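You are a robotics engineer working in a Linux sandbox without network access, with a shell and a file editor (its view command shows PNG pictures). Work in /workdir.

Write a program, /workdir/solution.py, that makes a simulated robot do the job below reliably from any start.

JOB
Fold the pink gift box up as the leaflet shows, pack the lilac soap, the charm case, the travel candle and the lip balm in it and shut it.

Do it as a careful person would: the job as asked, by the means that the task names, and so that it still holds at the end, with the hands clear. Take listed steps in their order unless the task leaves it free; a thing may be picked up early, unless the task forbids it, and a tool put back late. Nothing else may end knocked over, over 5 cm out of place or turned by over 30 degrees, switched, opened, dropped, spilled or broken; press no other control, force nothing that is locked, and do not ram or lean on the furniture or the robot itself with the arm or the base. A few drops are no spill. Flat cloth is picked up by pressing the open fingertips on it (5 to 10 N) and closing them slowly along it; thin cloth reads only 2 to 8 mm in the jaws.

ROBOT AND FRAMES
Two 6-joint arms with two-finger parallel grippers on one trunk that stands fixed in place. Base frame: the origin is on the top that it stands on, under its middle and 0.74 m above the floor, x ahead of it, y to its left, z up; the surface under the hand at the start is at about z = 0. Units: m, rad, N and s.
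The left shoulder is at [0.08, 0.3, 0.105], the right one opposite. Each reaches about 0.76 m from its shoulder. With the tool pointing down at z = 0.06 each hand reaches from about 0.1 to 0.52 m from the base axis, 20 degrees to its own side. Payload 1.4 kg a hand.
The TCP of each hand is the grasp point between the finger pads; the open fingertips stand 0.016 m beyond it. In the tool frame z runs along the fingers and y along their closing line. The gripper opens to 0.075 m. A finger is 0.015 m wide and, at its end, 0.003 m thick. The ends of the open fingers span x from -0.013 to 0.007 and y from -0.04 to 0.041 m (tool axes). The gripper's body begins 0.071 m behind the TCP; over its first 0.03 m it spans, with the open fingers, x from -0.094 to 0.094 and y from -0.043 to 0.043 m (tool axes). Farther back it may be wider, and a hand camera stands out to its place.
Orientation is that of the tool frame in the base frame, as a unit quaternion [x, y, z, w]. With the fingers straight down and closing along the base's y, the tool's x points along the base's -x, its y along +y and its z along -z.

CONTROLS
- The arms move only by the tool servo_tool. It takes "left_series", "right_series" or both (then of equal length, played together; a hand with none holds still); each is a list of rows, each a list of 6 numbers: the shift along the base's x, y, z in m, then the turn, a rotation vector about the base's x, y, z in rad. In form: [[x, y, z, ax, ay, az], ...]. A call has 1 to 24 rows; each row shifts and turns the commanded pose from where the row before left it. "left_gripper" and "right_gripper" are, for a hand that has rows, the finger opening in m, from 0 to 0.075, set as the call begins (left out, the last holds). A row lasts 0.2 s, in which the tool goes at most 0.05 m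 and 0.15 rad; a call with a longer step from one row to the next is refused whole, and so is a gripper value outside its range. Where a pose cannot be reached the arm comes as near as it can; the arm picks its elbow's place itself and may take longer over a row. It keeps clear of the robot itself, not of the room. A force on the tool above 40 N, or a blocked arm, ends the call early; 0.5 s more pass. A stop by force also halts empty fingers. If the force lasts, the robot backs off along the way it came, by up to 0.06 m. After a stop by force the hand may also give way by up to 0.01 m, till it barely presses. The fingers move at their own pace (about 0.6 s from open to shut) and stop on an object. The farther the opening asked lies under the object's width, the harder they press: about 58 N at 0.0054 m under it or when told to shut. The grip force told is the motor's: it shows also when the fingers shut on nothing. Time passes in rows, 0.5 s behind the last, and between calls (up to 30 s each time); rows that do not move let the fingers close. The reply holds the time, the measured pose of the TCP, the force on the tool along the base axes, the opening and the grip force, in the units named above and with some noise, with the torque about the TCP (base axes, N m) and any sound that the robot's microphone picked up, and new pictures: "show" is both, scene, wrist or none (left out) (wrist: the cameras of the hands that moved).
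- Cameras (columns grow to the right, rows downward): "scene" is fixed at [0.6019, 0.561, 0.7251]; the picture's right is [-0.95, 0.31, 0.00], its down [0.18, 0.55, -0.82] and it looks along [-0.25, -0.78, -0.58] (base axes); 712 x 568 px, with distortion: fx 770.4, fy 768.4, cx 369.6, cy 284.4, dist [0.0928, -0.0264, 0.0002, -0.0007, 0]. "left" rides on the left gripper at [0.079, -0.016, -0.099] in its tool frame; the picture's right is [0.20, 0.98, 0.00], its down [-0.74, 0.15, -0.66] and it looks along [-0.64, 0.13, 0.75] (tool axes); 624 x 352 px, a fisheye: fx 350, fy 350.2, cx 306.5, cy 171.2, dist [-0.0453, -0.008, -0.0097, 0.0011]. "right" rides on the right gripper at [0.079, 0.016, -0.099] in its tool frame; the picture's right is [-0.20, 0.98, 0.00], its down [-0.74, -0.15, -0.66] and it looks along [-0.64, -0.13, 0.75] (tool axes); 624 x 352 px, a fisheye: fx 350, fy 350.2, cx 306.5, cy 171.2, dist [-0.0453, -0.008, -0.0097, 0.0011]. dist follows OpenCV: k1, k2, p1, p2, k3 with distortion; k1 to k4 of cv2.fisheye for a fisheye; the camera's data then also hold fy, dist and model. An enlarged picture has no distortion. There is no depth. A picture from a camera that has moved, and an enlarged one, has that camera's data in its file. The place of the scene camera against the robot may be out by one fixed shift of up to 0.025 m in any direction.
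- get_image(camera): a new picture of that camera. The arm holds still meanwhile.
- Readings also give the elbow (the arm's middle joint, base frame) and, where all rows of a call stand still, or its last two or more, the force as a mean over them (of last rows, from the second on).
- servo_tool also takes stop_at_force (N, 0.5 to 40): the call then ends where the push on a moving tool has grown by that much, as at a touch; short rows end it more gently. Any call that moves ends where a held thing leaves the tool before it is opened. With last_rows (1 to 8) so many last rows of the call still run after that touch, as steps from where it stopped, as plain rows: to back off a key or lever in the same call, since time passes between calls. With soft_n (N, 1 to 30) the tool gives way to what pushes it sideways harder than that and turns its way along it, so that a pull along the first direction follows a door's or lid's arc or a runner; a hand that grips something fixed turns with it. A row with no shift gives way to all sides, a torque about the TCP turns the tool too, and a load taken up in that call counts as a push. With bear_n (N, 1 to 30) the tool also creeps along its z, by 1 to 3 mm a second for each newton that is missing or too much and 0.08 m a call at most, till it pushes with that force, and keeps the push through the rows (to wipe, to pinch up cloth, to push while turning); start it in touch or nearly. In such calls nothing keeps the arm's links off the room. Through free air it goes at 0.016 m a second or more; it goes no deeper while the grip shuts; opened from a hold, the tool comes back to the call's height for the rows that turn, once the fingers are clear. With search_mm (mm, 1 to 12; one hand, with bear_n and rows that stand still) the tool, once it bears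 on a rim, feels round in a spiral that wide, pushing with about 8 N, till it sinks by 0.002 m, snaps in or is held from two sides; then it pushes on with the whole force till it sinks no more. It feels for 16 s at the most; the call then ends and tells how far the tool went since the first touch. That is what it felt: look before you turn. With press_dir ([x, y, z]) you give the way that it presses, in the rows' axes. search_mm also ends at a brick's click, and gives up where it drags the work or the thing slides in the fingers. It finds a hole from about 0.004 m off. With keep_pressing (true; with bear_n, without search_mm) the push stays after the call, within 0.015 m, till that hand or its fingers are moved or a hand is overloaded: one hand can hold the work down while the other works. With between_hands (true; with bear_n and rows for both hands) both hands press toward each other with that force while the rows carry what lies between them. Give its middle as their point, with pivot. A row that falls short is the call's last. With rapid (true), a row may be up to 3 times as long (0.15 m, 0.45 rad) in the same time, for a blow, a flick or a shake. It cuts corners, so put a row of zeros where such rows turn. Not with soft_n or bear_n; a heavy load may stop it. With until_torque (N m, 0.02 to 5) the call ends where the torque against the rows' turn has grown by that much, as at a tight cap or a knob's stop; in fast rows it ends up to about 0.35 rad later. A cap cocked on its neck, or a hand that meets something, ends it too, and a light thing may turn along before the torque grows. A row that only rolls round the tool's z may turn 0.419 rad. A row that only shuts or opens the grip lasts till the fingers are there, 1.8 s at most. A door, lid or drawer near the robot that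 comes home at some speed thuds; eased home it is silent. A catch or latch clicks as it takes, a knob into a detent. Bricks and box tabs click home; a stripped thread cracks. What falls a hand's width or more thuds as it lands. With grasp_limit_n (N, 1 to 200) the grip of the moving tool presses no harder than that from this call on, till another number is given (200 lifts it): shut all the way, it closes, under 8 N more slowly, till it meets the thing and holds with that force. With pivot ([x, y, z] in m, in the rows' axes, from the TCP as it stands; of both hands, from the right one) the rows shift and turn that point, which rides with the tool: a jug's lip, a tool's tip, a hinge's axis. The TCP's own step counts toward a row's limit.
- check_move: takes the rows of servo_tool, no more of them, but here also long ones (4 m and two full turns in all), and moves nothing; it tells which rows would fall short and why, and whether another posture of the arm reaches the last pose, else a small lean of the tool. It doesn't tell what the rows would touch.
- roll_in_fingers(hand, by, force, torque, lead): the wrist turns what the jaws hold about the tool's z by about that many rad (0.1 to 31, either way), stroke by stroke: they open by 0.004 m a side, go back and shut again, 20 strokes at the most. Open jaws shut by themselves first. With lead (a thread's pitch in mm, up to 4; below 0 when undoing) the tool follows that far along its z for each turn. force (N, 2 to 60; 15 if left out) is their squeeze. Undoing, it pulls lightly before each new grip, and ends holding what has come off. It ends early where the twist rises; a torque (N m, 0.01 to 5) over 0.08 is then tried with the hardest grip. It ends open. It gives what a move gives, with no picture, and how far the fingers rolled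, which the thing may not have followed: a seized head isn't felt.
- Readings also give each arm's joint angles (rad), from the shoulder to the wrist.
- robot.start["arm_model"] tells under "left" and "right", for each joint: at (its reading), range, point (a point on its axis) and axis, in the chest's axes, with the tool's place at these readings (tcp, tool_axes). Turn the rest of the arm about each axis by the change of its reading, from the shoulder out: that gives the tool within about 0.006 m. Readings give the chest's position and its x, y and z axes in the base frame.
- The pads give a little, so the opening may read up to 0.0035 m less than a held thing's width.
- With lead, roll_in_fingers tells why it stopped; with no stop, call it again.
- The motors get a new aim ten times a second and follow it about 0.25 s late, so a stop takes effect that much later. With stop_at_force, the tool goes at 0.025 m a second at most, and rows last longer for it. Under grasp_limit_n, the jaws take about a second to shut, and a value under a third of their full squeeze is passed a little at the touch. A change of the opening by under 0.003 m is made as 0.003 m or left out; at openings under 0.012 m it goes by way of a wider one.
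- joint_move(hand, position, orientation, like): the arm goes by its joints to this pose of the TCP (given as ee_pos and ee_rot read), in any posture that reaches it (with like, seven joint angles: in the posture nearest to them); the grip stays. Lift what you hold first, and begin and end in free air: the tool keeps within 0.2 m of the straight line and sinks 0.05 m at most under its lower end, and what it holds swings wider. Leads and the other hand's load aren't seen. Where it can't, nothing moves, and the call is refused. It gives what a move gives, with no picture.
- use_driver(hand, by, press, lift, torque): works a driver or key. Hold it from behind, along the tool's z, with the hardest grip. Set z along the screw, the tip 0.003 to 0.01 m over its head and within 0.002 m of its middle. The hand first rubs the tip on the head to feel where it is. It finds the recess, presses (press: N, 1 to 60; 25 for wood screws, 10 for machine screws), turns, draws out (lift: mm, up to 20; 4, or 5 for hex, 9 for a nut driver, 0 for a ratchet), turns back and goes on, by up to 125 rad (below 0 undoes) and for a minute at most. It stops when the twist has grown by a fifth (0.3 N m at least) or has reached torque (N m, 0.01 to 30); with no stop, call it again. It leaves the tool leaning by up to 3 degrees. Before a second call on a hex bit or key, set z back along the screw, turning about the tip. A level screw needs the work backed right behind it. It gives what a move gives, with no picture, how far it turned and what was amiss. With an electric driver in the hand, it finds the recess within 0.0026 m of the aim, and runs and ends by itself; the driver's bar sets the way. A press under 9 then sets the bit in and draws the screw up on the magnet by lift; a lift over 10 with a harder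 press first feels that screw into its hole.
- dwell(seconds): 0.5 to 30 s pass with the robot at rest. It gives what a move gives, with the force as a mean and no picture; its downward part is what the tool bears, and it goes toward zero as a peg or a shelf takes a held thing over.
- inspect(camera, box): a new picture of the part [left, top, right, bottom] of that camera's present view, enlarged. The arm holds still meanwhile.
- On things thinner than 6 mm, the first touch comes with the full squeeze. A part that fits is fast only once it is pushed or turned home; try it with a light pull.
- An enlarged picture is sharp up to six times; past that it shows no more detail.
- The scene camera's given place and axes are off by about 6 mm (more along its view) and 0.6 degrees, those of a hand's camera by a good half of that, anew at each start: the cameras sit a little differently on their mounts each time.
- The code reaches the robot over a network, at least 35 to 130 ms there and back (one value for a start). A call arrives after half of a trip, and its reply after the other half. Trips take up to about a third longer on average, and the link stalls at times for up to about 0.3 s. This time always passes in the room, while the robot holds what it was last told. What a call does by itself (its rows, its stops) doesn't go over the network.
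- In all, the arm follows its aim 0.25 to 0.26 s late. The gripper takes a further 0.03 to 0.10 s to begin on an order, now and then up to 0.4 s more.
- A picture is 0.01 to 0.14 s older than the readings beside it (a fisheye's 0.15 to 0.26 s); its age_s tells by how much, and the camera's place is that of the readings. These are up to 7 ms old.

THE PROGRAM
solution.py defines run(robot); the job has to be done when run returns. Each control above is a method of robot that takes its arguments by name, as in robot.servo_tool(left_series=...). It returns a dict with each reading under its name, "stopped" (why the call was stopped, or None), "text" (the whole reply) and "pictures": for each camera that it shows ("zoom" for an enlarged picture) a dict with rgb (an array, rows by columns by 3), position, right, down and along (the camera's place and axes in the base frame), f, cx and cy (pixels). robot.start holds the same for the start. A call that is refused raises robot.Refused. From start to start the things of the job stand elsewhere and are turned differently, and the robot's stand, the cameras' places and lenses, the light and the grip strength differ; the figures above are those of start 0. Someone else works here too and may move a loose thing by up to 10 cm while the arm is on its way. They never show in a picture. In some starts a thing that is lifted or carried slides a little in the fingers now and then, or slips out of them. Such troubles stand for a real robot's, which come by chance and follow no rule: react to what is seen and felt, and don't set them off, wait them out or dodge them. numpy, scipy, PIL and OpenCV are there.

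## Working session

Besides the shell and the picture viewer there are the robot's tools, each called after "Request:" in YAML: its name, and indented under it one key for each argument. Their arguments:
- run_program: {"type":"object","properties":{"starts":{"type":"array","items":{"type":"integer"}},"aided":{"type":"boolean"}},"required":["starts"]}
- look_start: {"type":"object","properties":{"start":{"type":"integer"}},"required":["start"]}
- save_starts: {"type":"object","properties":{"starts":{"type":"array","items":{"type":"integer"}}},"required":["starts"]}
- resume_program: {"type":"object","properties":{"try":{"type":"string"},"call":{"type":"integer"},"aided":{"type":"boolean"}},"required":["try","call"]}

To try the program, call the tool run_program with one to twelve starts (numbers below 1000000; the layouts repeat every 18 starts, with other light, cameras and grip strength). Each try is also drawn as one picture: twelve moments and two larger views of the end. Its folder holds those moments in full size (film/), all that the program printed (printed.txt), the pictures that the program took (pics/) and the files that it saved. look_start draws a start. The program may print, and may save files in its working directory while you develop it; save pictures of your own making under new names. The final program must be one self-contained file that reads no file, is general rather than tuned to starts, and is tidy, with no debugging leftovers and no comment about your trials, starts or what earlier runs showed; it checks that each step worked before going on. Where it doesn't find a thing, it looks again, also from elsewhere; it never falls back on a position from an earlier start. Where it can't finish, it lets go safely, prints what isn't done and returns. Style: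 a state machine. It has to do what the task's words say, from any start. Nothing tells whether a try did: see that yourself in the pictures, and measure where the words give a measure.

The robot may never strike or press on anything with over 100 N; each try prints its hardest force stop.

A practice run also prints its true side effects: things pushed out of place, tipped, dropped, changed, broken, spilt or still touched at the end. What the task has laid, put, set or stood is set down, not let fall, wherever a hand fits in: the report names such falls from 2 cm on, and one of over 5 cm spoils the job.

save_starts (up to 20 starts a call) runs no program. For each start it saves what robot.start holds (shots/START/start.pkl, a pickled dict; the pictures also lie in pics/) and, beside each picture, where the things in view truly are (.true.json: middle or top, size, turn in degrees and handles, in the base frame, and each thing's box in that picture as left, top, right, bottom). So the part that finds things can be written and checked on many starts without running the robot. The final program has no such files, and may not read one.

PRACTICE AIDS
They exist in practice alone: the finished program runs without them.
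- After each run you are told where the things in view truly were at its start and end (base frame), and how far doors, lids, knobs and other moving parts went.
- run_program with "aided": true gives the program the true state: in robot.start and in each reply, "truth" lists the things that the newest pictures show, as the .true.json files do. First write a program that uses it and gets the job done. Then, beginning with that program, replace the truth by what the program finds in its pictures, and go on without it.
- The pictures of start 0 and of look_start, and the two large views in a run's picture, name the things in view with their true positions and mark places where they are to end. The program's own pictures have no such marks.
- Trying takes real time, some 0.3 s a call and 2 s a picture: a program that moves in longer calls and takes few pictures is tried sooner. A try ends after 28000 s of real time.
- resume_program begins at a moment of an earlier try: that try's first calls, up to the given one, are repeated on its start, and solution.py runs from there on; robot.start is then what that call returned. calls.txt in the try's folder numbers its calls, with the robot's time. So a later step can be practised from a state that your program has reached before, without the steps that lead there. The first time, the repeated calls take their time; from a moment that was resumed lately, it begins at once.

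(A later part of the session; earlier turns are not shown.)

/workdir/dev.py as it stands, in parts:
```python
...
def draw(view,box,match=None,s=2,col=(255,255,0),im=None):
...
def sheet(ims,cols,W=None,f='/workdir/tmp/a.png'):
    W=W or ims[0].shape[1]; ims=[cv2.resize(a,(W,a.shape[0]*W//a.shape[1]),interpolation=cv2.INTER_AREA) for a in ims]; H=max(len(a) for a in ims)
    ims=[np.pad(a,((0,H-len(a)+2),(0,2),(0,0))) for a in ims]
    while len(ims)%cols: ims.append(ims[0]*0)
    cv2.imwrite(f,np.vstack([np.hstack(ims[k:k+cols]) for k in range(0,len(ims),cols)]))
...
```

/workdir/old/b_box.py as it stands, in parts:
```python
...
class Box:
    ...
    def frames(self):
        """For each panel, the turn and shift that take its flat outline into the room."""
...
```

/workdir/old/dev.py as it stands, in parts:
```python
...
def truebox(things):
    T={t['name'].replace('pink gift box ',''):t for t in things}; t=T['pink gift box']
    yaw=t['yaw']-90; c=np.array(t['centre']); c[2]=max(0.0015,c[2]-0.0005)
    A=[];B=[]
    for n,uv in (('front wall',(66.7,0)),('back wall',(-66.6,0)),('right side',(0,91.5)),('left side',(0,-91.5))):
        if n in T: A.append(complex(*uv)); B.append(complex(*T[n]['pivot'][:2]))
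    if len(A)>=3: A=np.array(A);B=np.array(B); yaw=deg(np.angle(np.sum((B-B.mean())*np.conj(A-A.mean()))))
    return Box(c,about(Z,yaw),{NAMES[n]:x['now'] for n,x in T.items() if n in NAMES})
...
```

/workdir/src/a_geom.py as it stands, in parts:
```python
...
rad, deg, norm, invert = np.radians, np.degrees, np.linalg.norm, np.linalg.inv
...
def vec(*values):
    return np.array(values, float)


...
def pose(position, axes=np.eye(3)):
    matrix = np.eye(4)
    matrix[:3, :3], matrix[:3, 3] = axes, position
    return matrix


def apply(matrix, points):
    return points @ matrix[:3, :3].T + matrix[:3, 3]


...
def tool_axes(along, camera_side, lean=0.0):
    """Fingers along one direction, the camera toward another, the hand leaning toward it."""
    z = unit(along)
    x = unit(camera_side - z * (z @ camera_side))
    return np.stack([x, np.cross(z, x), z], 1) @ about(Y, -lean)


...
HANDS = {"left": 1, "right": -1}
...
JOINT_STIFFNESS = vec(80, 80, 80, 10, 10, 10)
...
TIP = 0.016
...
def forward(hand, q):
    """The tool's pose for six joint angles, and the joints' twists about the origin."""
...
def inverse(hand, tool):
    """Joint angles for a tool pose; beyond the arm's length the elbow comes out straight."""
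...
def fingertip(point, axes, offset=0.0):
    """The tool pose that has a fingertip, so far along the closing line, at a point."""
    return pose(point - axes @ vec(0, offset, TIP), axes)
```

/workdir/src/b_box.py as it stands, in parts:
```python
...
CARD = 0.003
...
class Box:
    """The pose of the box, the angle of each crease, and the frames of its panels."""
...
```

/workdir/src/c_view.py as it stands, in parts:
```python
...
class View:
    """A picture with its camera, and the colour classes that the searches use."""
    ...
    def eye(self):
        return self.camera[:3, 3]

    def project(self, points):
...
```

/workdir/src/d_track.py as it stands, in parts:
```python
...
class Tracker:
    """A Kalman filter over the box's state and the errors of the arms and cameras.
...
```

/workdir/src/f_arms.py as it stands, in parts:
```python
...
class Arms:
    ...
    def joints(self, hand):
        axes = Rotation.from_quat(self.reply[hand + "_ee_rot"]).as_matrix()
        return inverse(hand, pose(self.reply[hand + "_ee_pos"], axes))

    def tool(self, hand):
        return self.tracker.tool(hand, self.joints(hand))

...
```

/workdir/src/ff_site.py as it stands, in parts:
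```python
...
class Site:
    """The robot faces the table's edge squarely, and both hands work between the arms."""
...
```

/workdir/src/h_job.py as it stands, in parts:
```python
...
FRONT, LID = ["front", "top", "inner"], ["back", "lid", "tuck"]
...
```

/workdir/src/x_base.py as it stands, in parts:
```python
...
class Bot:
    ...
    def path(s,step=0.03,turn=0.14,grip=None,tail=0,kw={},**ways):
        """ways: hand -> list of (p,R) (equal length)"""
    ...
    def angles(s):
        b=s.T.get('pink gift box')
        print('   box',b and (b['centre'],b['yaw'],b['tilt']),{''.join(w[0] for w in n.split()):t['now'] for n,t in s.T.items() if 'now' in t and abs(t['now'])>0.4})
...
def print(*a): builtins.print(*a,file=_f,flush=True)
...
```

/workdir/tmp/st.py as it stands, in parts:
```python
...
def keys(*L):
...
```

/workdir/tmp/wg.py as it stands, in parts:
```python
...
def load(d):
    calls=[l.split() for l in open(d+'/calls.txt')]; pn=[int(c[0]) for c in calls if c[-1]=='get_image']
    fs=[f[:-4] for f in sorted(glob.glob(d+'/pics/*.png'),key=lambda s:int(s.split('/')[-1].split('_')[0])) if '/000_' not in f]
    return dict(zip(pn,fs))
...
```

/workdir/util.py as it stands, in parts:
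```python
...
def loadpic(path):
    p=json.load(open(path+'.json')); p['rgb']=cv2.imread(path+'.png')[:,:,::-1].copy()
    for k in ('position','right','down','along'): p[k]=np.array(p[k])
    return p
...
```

```bash
cd /workdir; cat > tmp/tk3.py <<'EOF'
import sys; sys.path.insert(0,'/workdir')
from dev import *
L=pickle.load(open('/workdir/runs/078_start64/log.pkl','rb'))
e=[e for e in L['log'] if any(x[0]=='tuck_in' for x in e[3].get('where',()))]
print([(x[0],x[1]) for x in e]); x=[x for x in e if x[1]=='servo_tool'][3]; print(x[2].keys(),x[3].keys(),x[3]['where']); print(L['looks'][-1].keys())
EOF
python3 tmp/tk3.py; grep -n "JOINT_STIFFNESS =" src/*.py; grep -n "def call" -A28 src/x_base.py src/z_dev.py | cut -c1-190 | head -60
```

```text
[(563, 'get_image'), (564, 'servo_tool'), (565, 'servo_tool'), (566, 'servo_tool'), (567, 'servo_tool'), (568, 'servo_tool'), (569, 'servo_tool'), (570, 'servo_tool'), (571, 'servo_tool'), (572, 'servo_tool'), (573, 'servo_tool'), (574, 'servo_tool'), (575, 'servo_tool'), (576, 'servo_tool'), (577, 'servo_tool'), (578, 'servo_tool'), (579, 'servo_tool'), (580, 'get_image'), (581, 'get_image')]
dict_keys(['left_series', 'right_series']) dict_keys(['where', 'stopped', 'text', 'clock', 'left_ee_pos', 'left_ee_rot', 'left_wrist_force', 'left_moment', 'left_grip_width', 'left_grasp_force', 'left_joint angles', 'left_elbow', 'right_ee_pos', 'right_ee_rot', 'right_wrist_force', 'right_moment', 'right_grip_width', 'right_grasp_force', 'right_joint angles', 'right_elbow', "left joints allow a turn about the tool's z of", "right joints allow a turn about the tool's z of", 'chest position', 'chest axes', 'truth']) [('run', 2341), ('work', 2217), ('step', 2329), ('step', 2192), ('tuck_in', 2123), ('play', 809)]
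dict_keys(['n', 'pics', 'span', 'swing', 'loose', 'guess', 'true', 'errors', 'spread', 'state', 'q', 'found'])
src/a_geom.py:91:JOINT_STIFFNESS = vec(80, 80, 80, 10, 10, 10)
src/x_base.py:51:    def call(s,name,**k):
src/x_base.py-52-        r=getattr(s.r,name)(**k); s.n+=1; s.upd(r)
src/x_base.py-53-        if 'left_ee_pos' in r: s.last=r
src/x_base.py-54-        s.log.append((s.n,name,k,{a:b for a,b in r.items() if a!='pictures'},dict(s.cmd)))
src/x_base.py-55-        if r.get('stopped'): print('  !! stopped',s.n,r['stopped'])
src/x_base.py-56-        if name in('servo_tool','dwell','joint_move'):
src/x_base.py-57-            for l in r['text'].split('\n'):
src/x_base.py-58-                if not any(w in l[:22] for w in ('clock','ee_pos','ee_rot','wrist_force','moment','grip_width','grasp_force','joint angles','elbow:','chest','joints allow','
src/x_base.py-59-        return r
src/x_base.py-60-    def save(s): pickle.dump(s.log,open('log.pkl','wb'))
src/x_base.py-61-    def pic(s,c): return s.call('get_image',camera=c)['pictures'][c]
src/x_base.py-62-    def zoom(s,c,box): return s.call('inspect',camera=c,box=[int(x) for x in box])['pictures']['zoom']
src/x_base.py-63-    def zoomat(s,P,half):
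src/x_base.py-64-        p=s.scene; d=np.asarray(P)-p['position']; z=d@p['along']
src/x_base.py-65-        u=p['f']*(d@p['right'])/z+p['cx']; v=p['f']*(d@p['down'])/z+p['cy']; w=half*p['f']/z
src/x_base.py-66-        return s.zoom('scene',[max(0,u-w),max(0,v-w*.8),min(712,u+w),min(568,v+w*.8)])
src/x_base.py-67-    def path(s,step=0.03,turn=0.14,grip=None,tail=0,kw={},**ways):
src/x_base.py-68-        """ways: hand -> list of (p,R) (equal length)"""
src/x_base.py-69-        cur={h:s.cmd[h] for h in ways}; rows={h:[] for h in ways}
src/x_base.py-70-        for i in range(len(next(iter(ways.values())))):
src/x_base.py-71-            d={}
src/x_base.py-72-            for h in ways:
src/x_base.py-73-                p,R=ways[h][i]; R=cur[h][1] if R is None else R; p=np.asarray(p,float)
src/x_base.py-74-                d[h]=np.r_[p-cur[h][0],Rot.from_matrix(R@cur[h][1].T).as_rotvec()]; cur[h]=(p,R)
src/x_base.py-75-            n=max(1,int(np.ceil(max(max(np.linalg.norm(v[:3])/step,np.linalg.norm(v[3:])/turn) for v in d.values()))))
src/x_base.py-76-            for h in ways: rows[h]+=[(d[h]/n).tolist()]*n
src/x_base.py-77-        for h in ways: rows[h]+=[[0.]*6]*tail
src/x_base.py-78-        N=len(rows[h]); s.cmd.update(cur)
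src/x_base.py-79-        for i in range(0,N,24):
--
src/z_dev.py:11:        def call(**k):
src/z_dev.py-12-            r=getattr(s.r,name)(**k); s.n+=1; s.see(r); s.npic+=name in('get_image','inspect')
src/z_dev.py-13-            s.log.append((s.n,name,k,{'where':[(f.name,f.lineno) for f in traceback.extract_stack() if f.filename==run.__code__.co_filename][:-1],**{a:b for a,b in r.items() 
src/z_dev.py-14-            if name in('servo_tool','dwell'):
src/z_dev.py-15-                for l in r['text'].split('\n'):
src/z_dev.py-16-                    if not any(w in l[:22] for w in ('clock','ee_pos','ee_rot','wrist_force','moment','grip_width','grasp_force','joint angles','elbow:','chest','joints allow
src/z_dev.py-17-            return r
src/z_dev.py-18-        return call
src/z_dev.py-19-def plain(b): return b and (b.place,b.angles)
src/z_dev.py-20-def gap(b,t):
src/z_dev.py-21-    d=difference(t.place,b.place); return '%+.0f %+.0f %+.1f'%(d[0]*1e3,d[1]*1e3,deg(d[5]))+''.join(' %s %.0f/%.0f'%(SHORT[n],b.angles[n],t.angles[n]) for n in CREASES if abs
src/z_dev.py-22-class Dev(Job):
src/z_dev.py-23-    def __init__(s,robot,site):
src/z_dev.py-24-        super().__init__(robot,site); s.looks=[]; s.snaps=[]; s.scene=None; s.pics={}; t=s.tracker; observe=t.observe
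src/z_dev.py-25-        def watched(views,span,swing):
src/z_dev.py-26-            s.looks.append(dict(n=s.robot.n,pics=[v.number for v in views],span=span,swing=swing,loose=set(t.loose),guess=plain(t.box),true=plain(s.robot.true),errors=t.error
src/z_dev.py-27-            q=observe(views,span,swing); s.looks[-1].update(q=q,found=plain(t.box))
src/z_dev.py-28-            if s.robot.true: say('  . look',s.robot.n,''.join(v.name[0] for v in views),'q%.2f'%q,gap(t.box,s.robot.true))
src/z_dev.py-29-            return q
src/z_dev.py-30-        t.observe=watched
src/z_dev.py-31-    def picture(s,c):
src/z_dev.py-32-        v=super().picture(c); v.number=s.robot.npic-1; s.pics[v.number]=dict(n=s.robot.n,cam=c,joints=v.joints,balance=v.balance,camera=v.camera,T={n:t for n,t in s.robot.T.i
src/z_dev.py-33-    def note(s,tag=''):
src/z_dev.py-34-        r=s.arms.reply
src/z_dev.py-35-        say('  ',s.robot.n,tag,boxstr(s.robot.true),'| w %.1f %.1f'%(r['left_grip_width']*1e3,r['right_grip_width']*1e3),'F',*[np.round(r[h+'_wrist_force']).astype(int).tolis
src/z_dev.py-36-    def zoom(s,half=0.16,P=(0,0,0.02)):
src/z_dev.py-37-        s.scene=s.scene or s.picture('scene'); P=apply((s.robot.true or s.box).place,vec(*P)); c=s.scene.project(P); w=half*s.scene.lens['f']/norm(P-s.scene.eye)
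src/z_dev.py-38-        b=[int(x) for x in (max(0,c[0]-w),max(0,c[1]-w*.8),min(712,c[0]+w),min(568,c[1]+w*.8))]
src/z_dev.py-39-        if b[2]-b[0]>30 and b[3]-b[1]>30: s.robot.inspect(camera='scene',box=b)
```

```bash
cd /workdir; cat > tmp/tk3.py <<'EOF'
import sys; sys.path.insert(0,'/workdir')
from dev import *
def nom(lid,tuck,r=0.021): return apply(Box(np.eye(4),{"back":88,"lid":lid,"tuck":tuck}).frames["tuck"],vec(-0.2323-r,0,-CARD/2))
for d in sorted(glob.glob('/workdir/runs/0[78]*')):
    k=int(d.split('/')[-1][:3])
    if not os.path.exists(d+'/log.pkl') or k<71: continue
    L=pickle.load(open(d+'/log.pkl','rb'))
    E=[e for e in L['log'] if e[1]=='servo_tool' and any(x[0]=='tuck_in' for x in e[3].get('where',())) and 'left_series' in e[2] and 'right_series' in e[2] and not any(x[0]=='look' for x in e[3]['where'])][:4]
    if len(E)<4: continue
    n=E[0][0]; prev=[l for l in L['looks'] if l['n']<n]; nxt=[l for l in L['looks'] if l['n']>n]
    if not nxt or not prev: continue
    t=Tracker(); t.errors=nxt[0]['errors']; place=nxt[0]['guess'][0]
    o=[]; b0=None
    for e in L['log']:
        if e[0]<=n-3 and e[3].get('truth'): b0=truebox(e[3]['truth'],b0) if e[0]>n-15 else None
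    for e,st in zip(E[:3],((66,80),(68,104),(74,104))):
        r=e[3]; b=truebox(r['truth'],b0); T={}
        for h in HANDS: T[h]=invert(place)@t.tool(h,inverse(h,pose(r[h+'_ee_pos'],Rotation.from_quat(r[h+'_ee_rot']).as_matrix())))
        tip=apply(T['left'],vec(0,0.02,TIP)); rt=apply(T['right'],vec(0,0,TIP))
        f=apply(invert(b.frames['tuck'])@place,tip)
        o.append('L%+3.0f,%+3.0f R%+3.0f,%+3.0f bx%+3.0f r%2.0f g%+2.0f %2.0f/%2.0f/%3.0f'%(*((tip-nom(*st))[[0,2]]*1e3),(rt[0]+0.07)*1e3,(rt[2]-0.032)*1e3,(invert(place)@b.place)[0,3]*1e3,(-f[0]-0.2323)*1e3,(-f[2]-CARD/2)*1e3,*[b.angles[x] for x in LID]))
    s=int(d.split('start')[-1])
    print('%d_%-3d%s'%(k,s,'C' if s%18 in(2,4) else ' '),'%+2.0f'%((invert(place)@b0.place)[0,3]*1e3),' | '.join(o))
EOF
python3 tmp/tk3.py
```

```text
71_39   +4 L +4, -2 R +1, +1 bx +2 r17 g+1 84/74/ 65 | L +2, +1 R +1, +1 bx +2 r17 g-1 84/74/ 92 | L +1, +5 R +1, +1 bx +2 r17 g-1 85/77/ 95
71_41   +3 L +1, -2 R -1, +1 bx +0 r17 g+1 84/74/ 65 | L -0, +1 R -1, +1 bx +0 r17 g-2 84/74/ 91 | L -2, +2 R -1, +1 bx -0 r17 g-2 85/78/ 95
71_43   +7 L +3, -6 R -1, -1 bx +5 r14 g-3 84/75/ 66 | L +1, -2 R -1, -1 bx +5 r16 g-6 85/74/ 93 | L -1, +2 R -1, -1 bx +5 r17 g-6 85/78/ 97
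71_45   -5 L +1, -2 R -2, +3 bx -6 r25 g+4 84/72/ 68 | L -2, +2 R -2, +3 bx -6 r23 g+4 84/72/ 94 | L -3, +5 R -2, +3 bx -7 r22 g+5 85/75/ 97
71_47   -2 L +2,-10 R -1, -1 bx -3 r14 g+4 85/78/ 64 | L +5, -5 R -1, -1 bx -3 r12 g+2 85/79/ 78 | L +2, +7 R -1, -1 bx -4 r13 g+2 85/79/ 78
71_49   +1 L +2, -3 R -0, +3 bx +1 r24 g-1 84/71/ 71 | L -1, +2 R +0, +3 bx +1 r24 g-2 84/70/ 94 | L -2, +6 R +0, +3 bx +1 r24 g-2 84/74/ 97
71_5    +4 L +1, -3 R +0, -2 bx +1 r16 g+0 84/74/ 65 | L -0, -0 R +0, -1 bx +1 r15 g-2 84/74/ 96 | L -2, +3 R +0, -1 bx +1 r16 g-2 85/78/ 99
72_33   -1 L -1, +0 R -2, +0 bx -3 r16 g+2 84/74/ 64 | L -3, +9 R -2, +0 bx -3 r15 g+1 84/71/ 92 | L -6,+20 R -2, +0 bx -2 r15 g+1 84/72/ 96
72_37   -6 L +1, +0 R -2, +1 bx -7 r20 g+8 84/74/ 65 | L -4, +9 R -2, +2 bx -7 r15 g+7 84/72/102 | L -7,+20 R -2, +1 bx -7 r14 g+7 84/72/106
72_44   +1 L +2, +1 R +1, +5 bx +1 r19 g-0 89/66/ 75 | L -5,+10 R +1, +5 bx +1 r20 g-1 89/62/110 | L -8,+21 R +1, +5 bx +1 r20 g-1 89/63/112
72_47   -0 L +1, +2 R -0, +2 bx -0 r19 g+4 84/72/ 72 | L -4, +9 R -0, +2 bx -0 r18 g+2 84/70/105 | L -8,+22 R -0, +2 bx -0 r18 g+2 84/69/108
72_52   +2 L +0, +3 R +0, +1 bx +1 r19 g-1 84/71/ 66 | L -5,+11 R +0, +1 bx +1 r19 g-2 84/68/ 96 | L -8,+19 R +0, +1 bx +1 r20 g-3 84/70/101
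72_57   +1 L -1, -0 R -2, -0 bx -2 r16 g+1 84/74/ 63 | L -4, +8 R -2, -0 bx -2 r15 g-1 84/72/ 92 | L -7,+20 R -2, -0 bx -2 r15 g-1 84/72/ 94
72_60   +4 L +0, +3 R +0, +0 bx +3 r16 g-2 84/71/ 66 | L -4, +8 R +0, +0 bx +3 r18 g-3 84/70/101 | L -8,+20 R +0, +0 bx +3 r17 g-3 84/70/104
72_66   +5 L -1, +3 R +1, +0 bx +5 r12 g-4 86/70/ 63 | L -3, +9 R +1, +0 bx +6 r14 g-6 84/71/ 97 | L +9,+25 R+13, +4 bx+77 r 5 g-114 50/36/ 46
72_68   -3 L +1, +1 R +1, +1 bx -3 r21 g+4 86/70/ 74 | L -5,+10 R +1, +1 bx -3 r18 g+3 86/67/108 | L -8,+22 R +1, +1 bx -3 r18 g+3 86/67/110
73_72   +2 L +3, -4 R -2, +1 bx +1 r22 g-1 84/72/ 67 | L +0, +0 R -2, +1 bx +1 r22 g-2 84/72/ 94 | L -2, +3 R -2, +1 bx +1 r22 g-2 85/75/ 98
73_73   -7 L +4, -5 R -3, -1 bx -8 r25 g+8 84/74/ 68 | L +2, -1 R -2, -1 bx -8 r21 g+8 84/74/ 93 | L -1, +4 R -2, -1 bx -8 r20 g+8 85/77/ 98
73_75   +2 L +4, -6 R +0, +1 bx +1 r18 g+1 85/75/ 68 | L +2, -2 R +0, +1 bx +1 r17 g-0 85/75/ 95 | L +0, +1 R +0, +1 bx +1 r17 g-0 85/78/100
73_77   +4 L +2, -4 R -1, -3 bx +2 r15 g+1 85/75/ 65 | L +1, +0 R -0, -2 bx +2 r15 g-2 84/74/ 93 | L -1, +1 R -0, -2 bx +2 r15 g-3 85/79/ 98
73_79   +6 L +3, -7 R -1, -0 bx +5 r20 g-5 84/73/ 69 | L +0, -4 R -1, -0 bx +5 r22 g-6 84/73/ 94 | L -3, +2 R -1, -0 bx +4 r23 g-6 85/75/ 99
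73_81   -5 L +2, -4 R -1, +5 bx -5 r26 g+4 85/71/ 72 | L -1, +1 R -1, +5 bx -5 r24 g+4 85/70/ 98 | L -3, +4 R -1, +5 bx -5 r24 g+5 85/74/102
73_84   +5 L +4, -4 R +0, +1 bx +5 r20 g-4 86/70/ 69 | L +1, +1 R +1, +1 bx +6 r21 g-5 85/70/ 97 | L+11,+14 R +3, +1 bx +9 r18 g-5 85/73/ 69
74_28   +1 L +2, -3 R -0, +1 bx -1 r22 g-1 84/72/ 65 | L -1, -0 R -0, +2 bx -1 r22 g-2 84/72/ 92 | L -3, +5 R -0, +2 bx -1 r22 g-1 84/74/ 95
76_38 C +5 L +8, -9 R -0, -0 bx +5 r11 g-1 88/75/ 57 | L+11, -9 R -0, -0 bx +5 r11 g-2 87/79/ 72 | L +4, +3 R -4, -3 bx +2 r11 g-3 86/80/ 71
76_92 C +4 L +8,-13 R +1, -2 bx +4 r15 g-3 89/74/ 59 | L +6,-10 R +1, -2 bx +4 r16 g-5 88/75/ 89 | L +2, -1 R +1, -2 bx +5 r17 g-5 88/77/ 95
77_10   +1 L +4, -4 R -1, -1 bx -0 r22 g+1 84/73/ 67 | L +2, +0 R -1, -0 bx +0 r21 g-0 84/72/ 89 | L -0, +3 R -1, -0 bx -0 r21 g-0 85/76/ 95
77_17   +7 L +5, -5 R -1, +0 bx +7 r16 g-2 85/74/ 68 | L +2, -1 R -1, +1 bx +7 r17 g-5 84/73/ 97 | L +0, +2 R -1, +1 bx +7 r18 g-5 85/77/101
77_20 C +3 L +9,-13 R -0, -1 bx +4 r18 g-1 88/74/ 64 | L +4, -6 R -0, -0 bx +4 r19 g-3 87/73/ 94 | L -1, +5 R -0, -0 bx +4 r20 g-3 87/74/104
77_22 C -5 L+10,-15 R +1, -2 bx -4 r33 g+5 88/70/ 77 | L -3, -2 R +3, -2 bx -1 r31 g+3 87/65/112 | L-10,+12 R +3, -2 bx -1 r31 g+4 86/64/119
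77_38 C +6 L+11,-15 R +1, -3 bx +6 r14 g-1 88/77/ 59 | L +7, -7 R +0, -2 bx +6 r15 g-3 85/77/ 88 | L +2, +1 R +0, -2 bx +6 r16 g-4 85/79/ 98
77_40 C -4 L +1, -8 R +5, +0 bx+40 r30 g-131 16/77/ 38 | L-11, +6 R +7, +2 bx+42 r21 g-109 18/76/ 38 | L-14,+16 R +8, +1 bx+42 r19 g-111 18/76/ 38
77_54   +0 L +3, -6 R +0, +1 bx +0 r22 g-1 87/70/ 74 | L +0, -2 R +1, +1 bx +0 r23 g-1 87/69/100 | L -3, +3 R +1, +1 bx +0 r23 g-1 87/72/104
77_56 C +3 L+11,-14 R +1, -2 bx +5 r15 g-2 89/75/ 57 | L +8, -9 R -0, -2 bx +6 r15 g-3 85/78/ 84 | L +3, +0 R -0, -2 bx +6 r16 g-4 85/79/ 93
77_58 C -6 L+11,-14 R +1, -1 bx -5 r24 g+4 90/72/ 63 | L +6, -9 R +2, -1 bx -5 r21 g+4 90/71/ 96 | L -2, +4 R +2, -1 bx -5 r21 g+4 90/71/108
77_74 C +5 L+13,-15 R +2, -2 bx +6 r16 g-1 90/74/ 62 | L +7,-10 R +1, -1 bx +7 r17 g-4 86/77/ 93 | L +2, +1 R +1, -2 bx +7 r18 g-4 85/78/102
77_94 C -3 L+11,-15 R +0, -3 bx -2 r34 g+4 86/71/ 76 | L -3, +1 R +1, -2 bx -1 r32 g+4 85/66/111 | L-10,+13 R +1, -2 bx -0 r32 g+4 84/66/117
78_22 C -5 L +9,-13 R +1, -0 bx -5 r22 g+4 90/73/ 63 | L +5, -9 R +2, -0 bx -5 r19 g+4 90/72/ 96 | L -1, +2 R +2, -0 bx -5 r19 g+4 90/72/108
78_58 C -6 L +9,-14 R +1, -3 bx -5 r24 g+4 90/72/ 67 | L +4, -9 R +2, -3 bx -5 r21 g+4 90/71/ 99 | L -3, +4 R +2, -3 bx -5 r21 g+4 89/71/111
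78_64   +2 L +4, -7 R -1, +1 bx +1 r19 g+0 84/74/ 67 | L +0, -3 R -0, +1 bx +1 r19 g-1 84/74/ 98 | L -1, +1 R -0, +1 bx +1 r19 g-1 85/77/102
78_71   +6 L +3, -8 R +0, +1 bx +6 r19 g-4 84/74/ 70 | L +1, -4 R +1, +1 bx +6 r21 g-6 84/73/ 96 | L -2, +0 R +1, +1 bx +5 r22 g-6 85/76/101
78_78   +4 L +6, -5 R +1, +2 bx +4 r21 g-0 86/72/ 70 | L +3, -1 R +2, +2 bx +4 r21 g-2 86/71/ 97 | L +1, +3 R +2, +2 bx +4 r22 g-3 86/75/100
81_58 C -6 L +7,-10 R +1, -3 bx -5 r20 g+4 89/73/ 61 | L +6, -6 R +1, -3 bx -5 r17 g+4 89/74/ 90 | L +2, +2 R +1, -3 bx -5 r17 g+4 88/76/ 95
```

```bash
cd /workdir; cat > tmp/qs.py <<'EOF'
import sys; sys.path.insert(0,'/workdir')
from dev import *
from math import sin,cos,radians as R_
site=Site(); t=Tracker()
def compliance(pitch):
    along=vec(-np.cos(rad(pitch)),0,-np.sin(rad(pitch))); tool=site.closing@fingertip(vec(0.045,0,0.07),tool_axes(along,Y,12),0.02)
    q=t.joints('left',tool); S=forward('left',q)[1]; p=apply(tool,vec(0,0.02,TIP)); p0=apply(tool,TIP*Z)
    J=lambda p:(site.closing[:3,:3].T@(S[:3]+np.cross(S[3:].T,p).T))[[0,2]]
    return J(p)/JOINT_STIFFNESS@J(p).T, J(p)/JOINT_STIFFNESS@J(p0).T
C,C0=compliance(43); K=np.linalg.inv(C); (k11,k12),(_,k22)=K
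def pt(b,l,tk,r):
    a,c=R_(b+l),R_(b+l+tk); hx,hz=-.0666-.0427*cos(R_(b)),.0427*sin(R_(b))
    return hx-.123*cos(a)-r*cos(c),hz+.123*sin(a)+r*sin(c),hx,hz,c
def aim(l,tk,F,r,gap=0,down=0.2):
    x,z,_,_,c=pt(88,l,tk,r); n=vec(sin(c),cos(c)); return vec(x,z)-gap*n+C0@(F*(n-vec(0,down)))
def sim(aims,l,t0,l0,back,ex,ez,kt=.0024,kl=.0034,mu=.42):
    tk=t0; r=None; out=[]; lmin=l
    for i,(a,b_) in enumerate(zip(aims,aims[1:])):
        for s in np.linspace(0,1,13)[1:]:
            ax,az=a+s*(b_-a)+vec(ex,ez); b=88 if i==0 else 88+(back-88)*(s if i==1 else 1)
            if r is None:
                x,z,_,_,c=pt(b,l,tk,0)
                if (ax-x)*sin(c)+(az-z)*cos(c)<0:
                    if i==0: continue
                    while l>40 and (ax-x)*sin(c)+(az-z)*cos(c)<0: l-=.3; x,z,_,_,c=pt(b,l,tk,0)
                r=-(ax-x)*cos(c)+(az-z)*sin(c)
            for _ in range(60):
                x,z,hx,hz,c=pt(b,l,tk,r); fx,fz=k11*(ax-x)+k12*(az-z),k12*(ax-x)+k22*(az-z)
                fn,ft=fx*sin(c)+fz*cos(c),-fx*cos(c)+fz*sin(c)
                tk+=60*(fn*r-kt*(tk-max(t0,.533*(tk-9)+2)))
                l+=2.0*(fx*(z-hz)-fz*(x-hx)-kl*(l-max(l0,.533*(l-9)+2)))
                if i==0: l=max(l,lmin)
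                if abs(ft)>mu*max(fn,0): r+=(abs(ft)-mu*max(fn,0))*(1 if ft>0 else -1)*3e-4
            t0=max(t0,.533*(tk-9)+2); l0=max(l0,.533*(l-9)+2)
            if not 0<r<.0347: return out+[None]
        out.append((l,tk,(r or 0)*1e3))
    return out
def plan(l,r,first=45,top=104,F=5.7,mid=80,F2=4):
    return [aim(l,first,0,r,.025),aim(l+5,first+15,1.5,r),aim(66,mid,F2,r),aim(68,top,F,r),aim(74,top,F,r),aim(81,top-2,F*5/5.7,r)]
def show(o): return ' '.join('%2.0f/%3.0f/r%2.0f'%x if x else 'SLIP' for x in o)
if __name__=='__main__':
    print(K.round())
    for back in (84,90):
        for ex,ez in ((0,0),(-.003,0),(.003,0),(0,-.004),(0,.004),(-.006,0)):
            print(back,ex,ez,show(sim(plan(57,.021),57,42,30,back,ex,ez)),' || r.0165',show(sim(plan(57,.0165),57,42,30,back,ex,ez)[2:4]),' || retry',show(sim(plan(63,.021),63,58,40,back,ex,ez)))
EOF
time python3 tmp/qs.py
```

```text
[[854. 500.]
 [500. 586.]]
84 0 0 61/ 64/r26 71/ 74/r26 69/100/r26 75/101/r26 82/ 98/r26  || r.0165 69/ 97/r21 75/ 97/r21  || retry 65/ 71/r29 69/ 80/r29 67/103/r29 73/104/r29 80/102/r29
84 -0.003 0 62/ 66/r23 72/ 76/r23 71/104/r23 77/104/r23 84/101/r23  || r.0165 71/100/r18 77/100/r18  || retry 66/ 73/r26 70/ 83/r26 69/106/r26 75/107/r26 82/105/r26
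84 0.003 0 61/ 62/r29 70/ 72/r29 68/ 97/r29 73/ 98/r29 80/ 95/r29  || r.0165 68/ 93/r24 73/ 94/r24  || retry 64/ 70/r33 68/ 79/r33 65/100/r33 70/101/r33 77/100/r33
84 0 -0.004 63/ 67/r26 73/ 75/r26 71/101/r26 77/101/r26 84/ 98/r26  || r.0165 72/ 98/r21 77/ 98/r21  || retry 67/ 73/r29 70/ 82/r29 69/104/r29 75/105/r29 82/102/r29
84 0 0.004 60/ 61/r26 70/ 72/r26 67/ 99/r26 73/100/r26 80/ 98/r26  || r.0165 67/ 95/r21 73/ 96/r21  || retry 64/ 68/r28 68/ 78/r28 66/101/r28 71/103/r28 78/102/r28
84 -0.006 0 63/ 67/r20 74/ 78/r20 73/108/r20 79/107/r20 87/103/r20  || r.0165 73/103/r15 80/102/r15  || retry 67/ 74/r22 72/ 85/r22 72/110/r22 78/110/r22 85/107/r22
90 0 0 61/ 64/r26 65/ 82/r26 63/108/r26 69/109/r26 77/105/r26  || r.0165 63/106/r21 69/106/r21  || retry 65/ 71/r29 63/ 87/r29 62/109/r29 68/110/r29 75/107/r29
90 -0.003 0 62/ 66/r23 66/ 84/r23 65/113/r23 70/113/r25 75/112/r29  || r.0165 66/110/r18 72/109/r18  || retry 66/ 73/r26 64/ 90/r26 64/113/r26 70/113/r26 76/111/r28
90 0.003 0 61/ 62/r29 64/ 79/r29 62/104/r29 67/105/r29 75/102/r29  || r.0165 62/102/r24 67/102/r24  || retry 64/ 70/r33 61/ 85/r33 60/105/r33 65/107/r33 72/105/r33
90 0 -0.004 63/ 67/r26 67/ 83/r26 66/109/r26 72/109/r26 79/105/r26  || r.0165 66/107/r21 72/106/r21  || retry 67/ 73/r29 64/ 89/r29 64/110/r29 69/110/r29 76/107/r29
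90 0 0.004 60/ 61/r26 63/ 80/r26 61/107/r26 67/108/r26 74/106/r26  || r.0165 61/104/r21 67/105/r21  || retry 64/ 68/r28 61/ 85/r28 60/107/r28 66/109/r28 73/107/r28
90 -0.006 0 63/ 67/r20 68/ 86/r20 65/118/r24 SLIP  || r.0165 68/113/r15 SLIP  || retry 67/ 74/r22 66/ 93/r22 66/117/r23 SLIP
real	0m1.085s
user	0m1.120s
sys	0m0.086s
```

```bash
cd /workdir; cat > tmp/qs2.py <<'EOF'
import sys; sys.path.insert(0,'/workdir/tmp')
from qs import *
def verdict(o,back):
    if None in o: return ' SLIP ' if len(o)>2 else ' miss '
    return '%3.0f/%2.0f'%(o[3][1],o[3][2])
EX=(.003,0,-.003,-.006,-.009)
print('first',*[verdict(sim(plan(57,.02),57,42,30,b,ex,0,mu=.38),b) for b in (84,90) for ex in EX])
for rest in (60,68,76):
  for name,k in dict(old=dict(r=.016),A=dict(r=.016,first=rest,mid=max(80,rest+12)),B=dict(r=.016,first=rest,top=96,F=4.7,F2=3,mid=max(80,rest+12)),C=dict(r=.016,first=rest,top=92,F=3.7,F2=2.5,mid=max(80,rest+12)),D=dict(r=.013,first=rest,top=96,F=4.7,F2=3,mid=max(80,rest+12)),E=dict(r=.013,first=rest,top=92,F=3.2,F2=2.5,mid=max(80,rest+12))).items():
    print(rest,name.ljust(3),*[verdict(sim(plan(63,**k),63,rest,41,b,ex,0,mu=.38),b) for b in (84,90) for ex in EX])
EOF
python3 tmp/qs2.py
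```

```text
first  97/28 100/25 104/22 106/19 108/16 104/28 108/25  SLIP   SLIP   SLIP 
60 old  99/28 102/24 105/21 107/17  SLIP  105/28 108/24 113/22  SLIP   SLIP 
60 A    98/26 101/22 105/20 107/16  SLIP  104/26 108/22 112/21  SLIP   SLIP 
60 B    90/26  93/22  96/20  98/16 100/14  97/26 100/22 103/20 105/16 106/14
60 C    85/26  88/22  91/20  93/16  95/14  92/26  95/22  98/20 100/16 102/14
60 D    88/23  91/20  94/17  96/14  96/11  95/23  99/20 101/17 103/14 102/11
60 E    83/23  86/20  88/17  91/14  90/11  90/23  93/20  96/17  98/14  97/11
68 old 102/33 105/27 109/24  SLIP   SLIP  107/31 111/27  SLIP   SLIP   SLIP 
68 A   100/26 104/23 108/20  SLIP   SLIP  106/25 111/23  SLIP   SLIP   SLIP 
68 B    92/26  96/23  99/20 102/17 105/14  98/25 102/23 106/20 111/19  SLIP 
68 C    88/27  91/23  94/20  97/17 100/14  94/25  98/23 101/20 104/17 107/15
68 D    91/24  94/20  98/17 101/15 102/12  98/23 102/20 105/17 108/15  SLIP 
68 E    86/24  89/20  92/17  95/15  97/12  93/23  96/20  99/17 103/15 103/12
76 old  miss   miss   SLIP   SLIP   SLIP   miss   SLIP   SLIP   SLIP   SLIP 
76 A    SLIP   SLIP   SLIP   SLIP   SLIP  108/26  SLIP   SLIP   SLIP   SLIP 
76 B    SLIP   SLIP   SLIP   SLIP   SLIP  101/26 105/23  SLIP   SLIP   SLIP 
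76 C    SLIP   SLIP   97/20 102/19  SLIP   96/26 100/23 104/20  SLIP   SLIP 
76 D    SLIP   97/20 101/18  SLIP   SLIP  100/23 104/20 109/20  SLIP   SLIP 
76 E    SLIP   92/21  96/18 100/15 102/12  95/23  99/20 103/18 108/17  SLIP 
```

```bash
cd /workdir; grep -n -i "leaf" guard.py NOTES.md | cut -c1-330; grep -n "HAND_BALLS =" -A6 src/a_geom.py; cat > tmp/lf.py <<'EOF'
import sys; sys.path.insert(0,'/workdir')
from dev import *
ims=[]
for s in (5,0,1,3,6,7,8,9,10,11,12,13,14,15,16,17):
    v=View('scene',loadpic('/workdir/shots/%d/pics/000_scene'%s)); im=draw(v,None,s=1)
    for x,c in ((-0.04,(0,0,255)),(-0.06,(255,0,0))):
        for p in v.project(np.linspace((x,-.7,0),(x,.7,0),90)): cv2.circle(im,(int(p[0]),int(p[1])),1,c,-1)
    cv2.putText(im,str(s),(5,25),0,0.8,(0,255,255),2); ims.append(im)
sheet(ims,4,480)
EOF
python3 tmp/lf.py
```

```text
guard.py:12:LEAF={4:np.array([(.25,.11,0),(.52,-.21,0),(.345,.2,.265),(.632,-.12,.265)]),2:np.array([(.27,.135,0),(.605,-.138,0),(.364,.245,.265),(.701,-.019,.265)])-(0,.022,0)}
guard.py:14:def leafdist(P,k):
guard.py:15:    "signed-ish distance to the leaflet (solid wedge behind the sheet)"
guard.py:16:    a,b,c,d=LEAF[k]; e=unit(b-a); n=np.cross(Z,e); W=norm(b-a); s=(P-a)@e; t=(P-a)@n; z=P[:,2]; D=(c-a)@n; up=unit(vec(D,.265))
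guard.py:26:            d=leafdist(B[h],corner)-PRAD; o[h[0]+' leaf '+PNAME[d.argmin()]]=d.min()
guard.py:34:        P=box.rim()[0][::3]; o['box leaf']=leafdist(P,corner).min(); low=P[P[:,2]<.06]
guard.py:44:        cv2.polylines(im,[np.array([px(LEAF[corner][i]) for i in(0,1,3,2)])],True,(0,0,0),2)
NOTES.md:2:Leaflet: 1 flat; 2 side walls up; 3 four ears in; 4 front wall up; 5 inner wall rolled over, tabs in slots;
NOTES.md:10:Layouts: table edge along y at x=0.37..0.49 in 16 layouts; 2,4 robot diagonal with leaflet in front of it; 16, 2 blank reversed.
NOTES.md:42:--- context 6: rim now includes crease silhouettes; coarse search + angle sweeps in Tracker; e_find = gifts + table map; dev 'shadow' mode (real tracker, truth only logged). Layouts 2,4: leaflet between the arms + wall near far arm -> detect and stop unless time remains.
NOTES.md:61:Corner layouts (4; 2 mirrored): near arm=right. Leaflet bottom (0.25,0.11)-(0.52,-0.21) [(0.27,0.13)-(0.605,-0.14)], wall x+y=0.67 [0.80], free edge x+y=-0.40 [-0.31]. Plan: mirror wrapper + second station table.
94:HAND_BALLS = np.array(
95-    [(-0.039, 0, -0.098, 0.072), (-0.052, 0, -0.164, 0.06), (0.071, 0, -0.114, 0.04)]
96-    + [(x, s * y, z, radius) for s in (1, -1) for x, y, z, radius in (
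97-        (-0.076, 0.048, -0.06, 0.028), (0.002, 0.049, -0.051, 0.024), (0, 0.04, 0.016, 0.008))])
98-TIP = 0.016
99-OPEN = 0.075
100-
```

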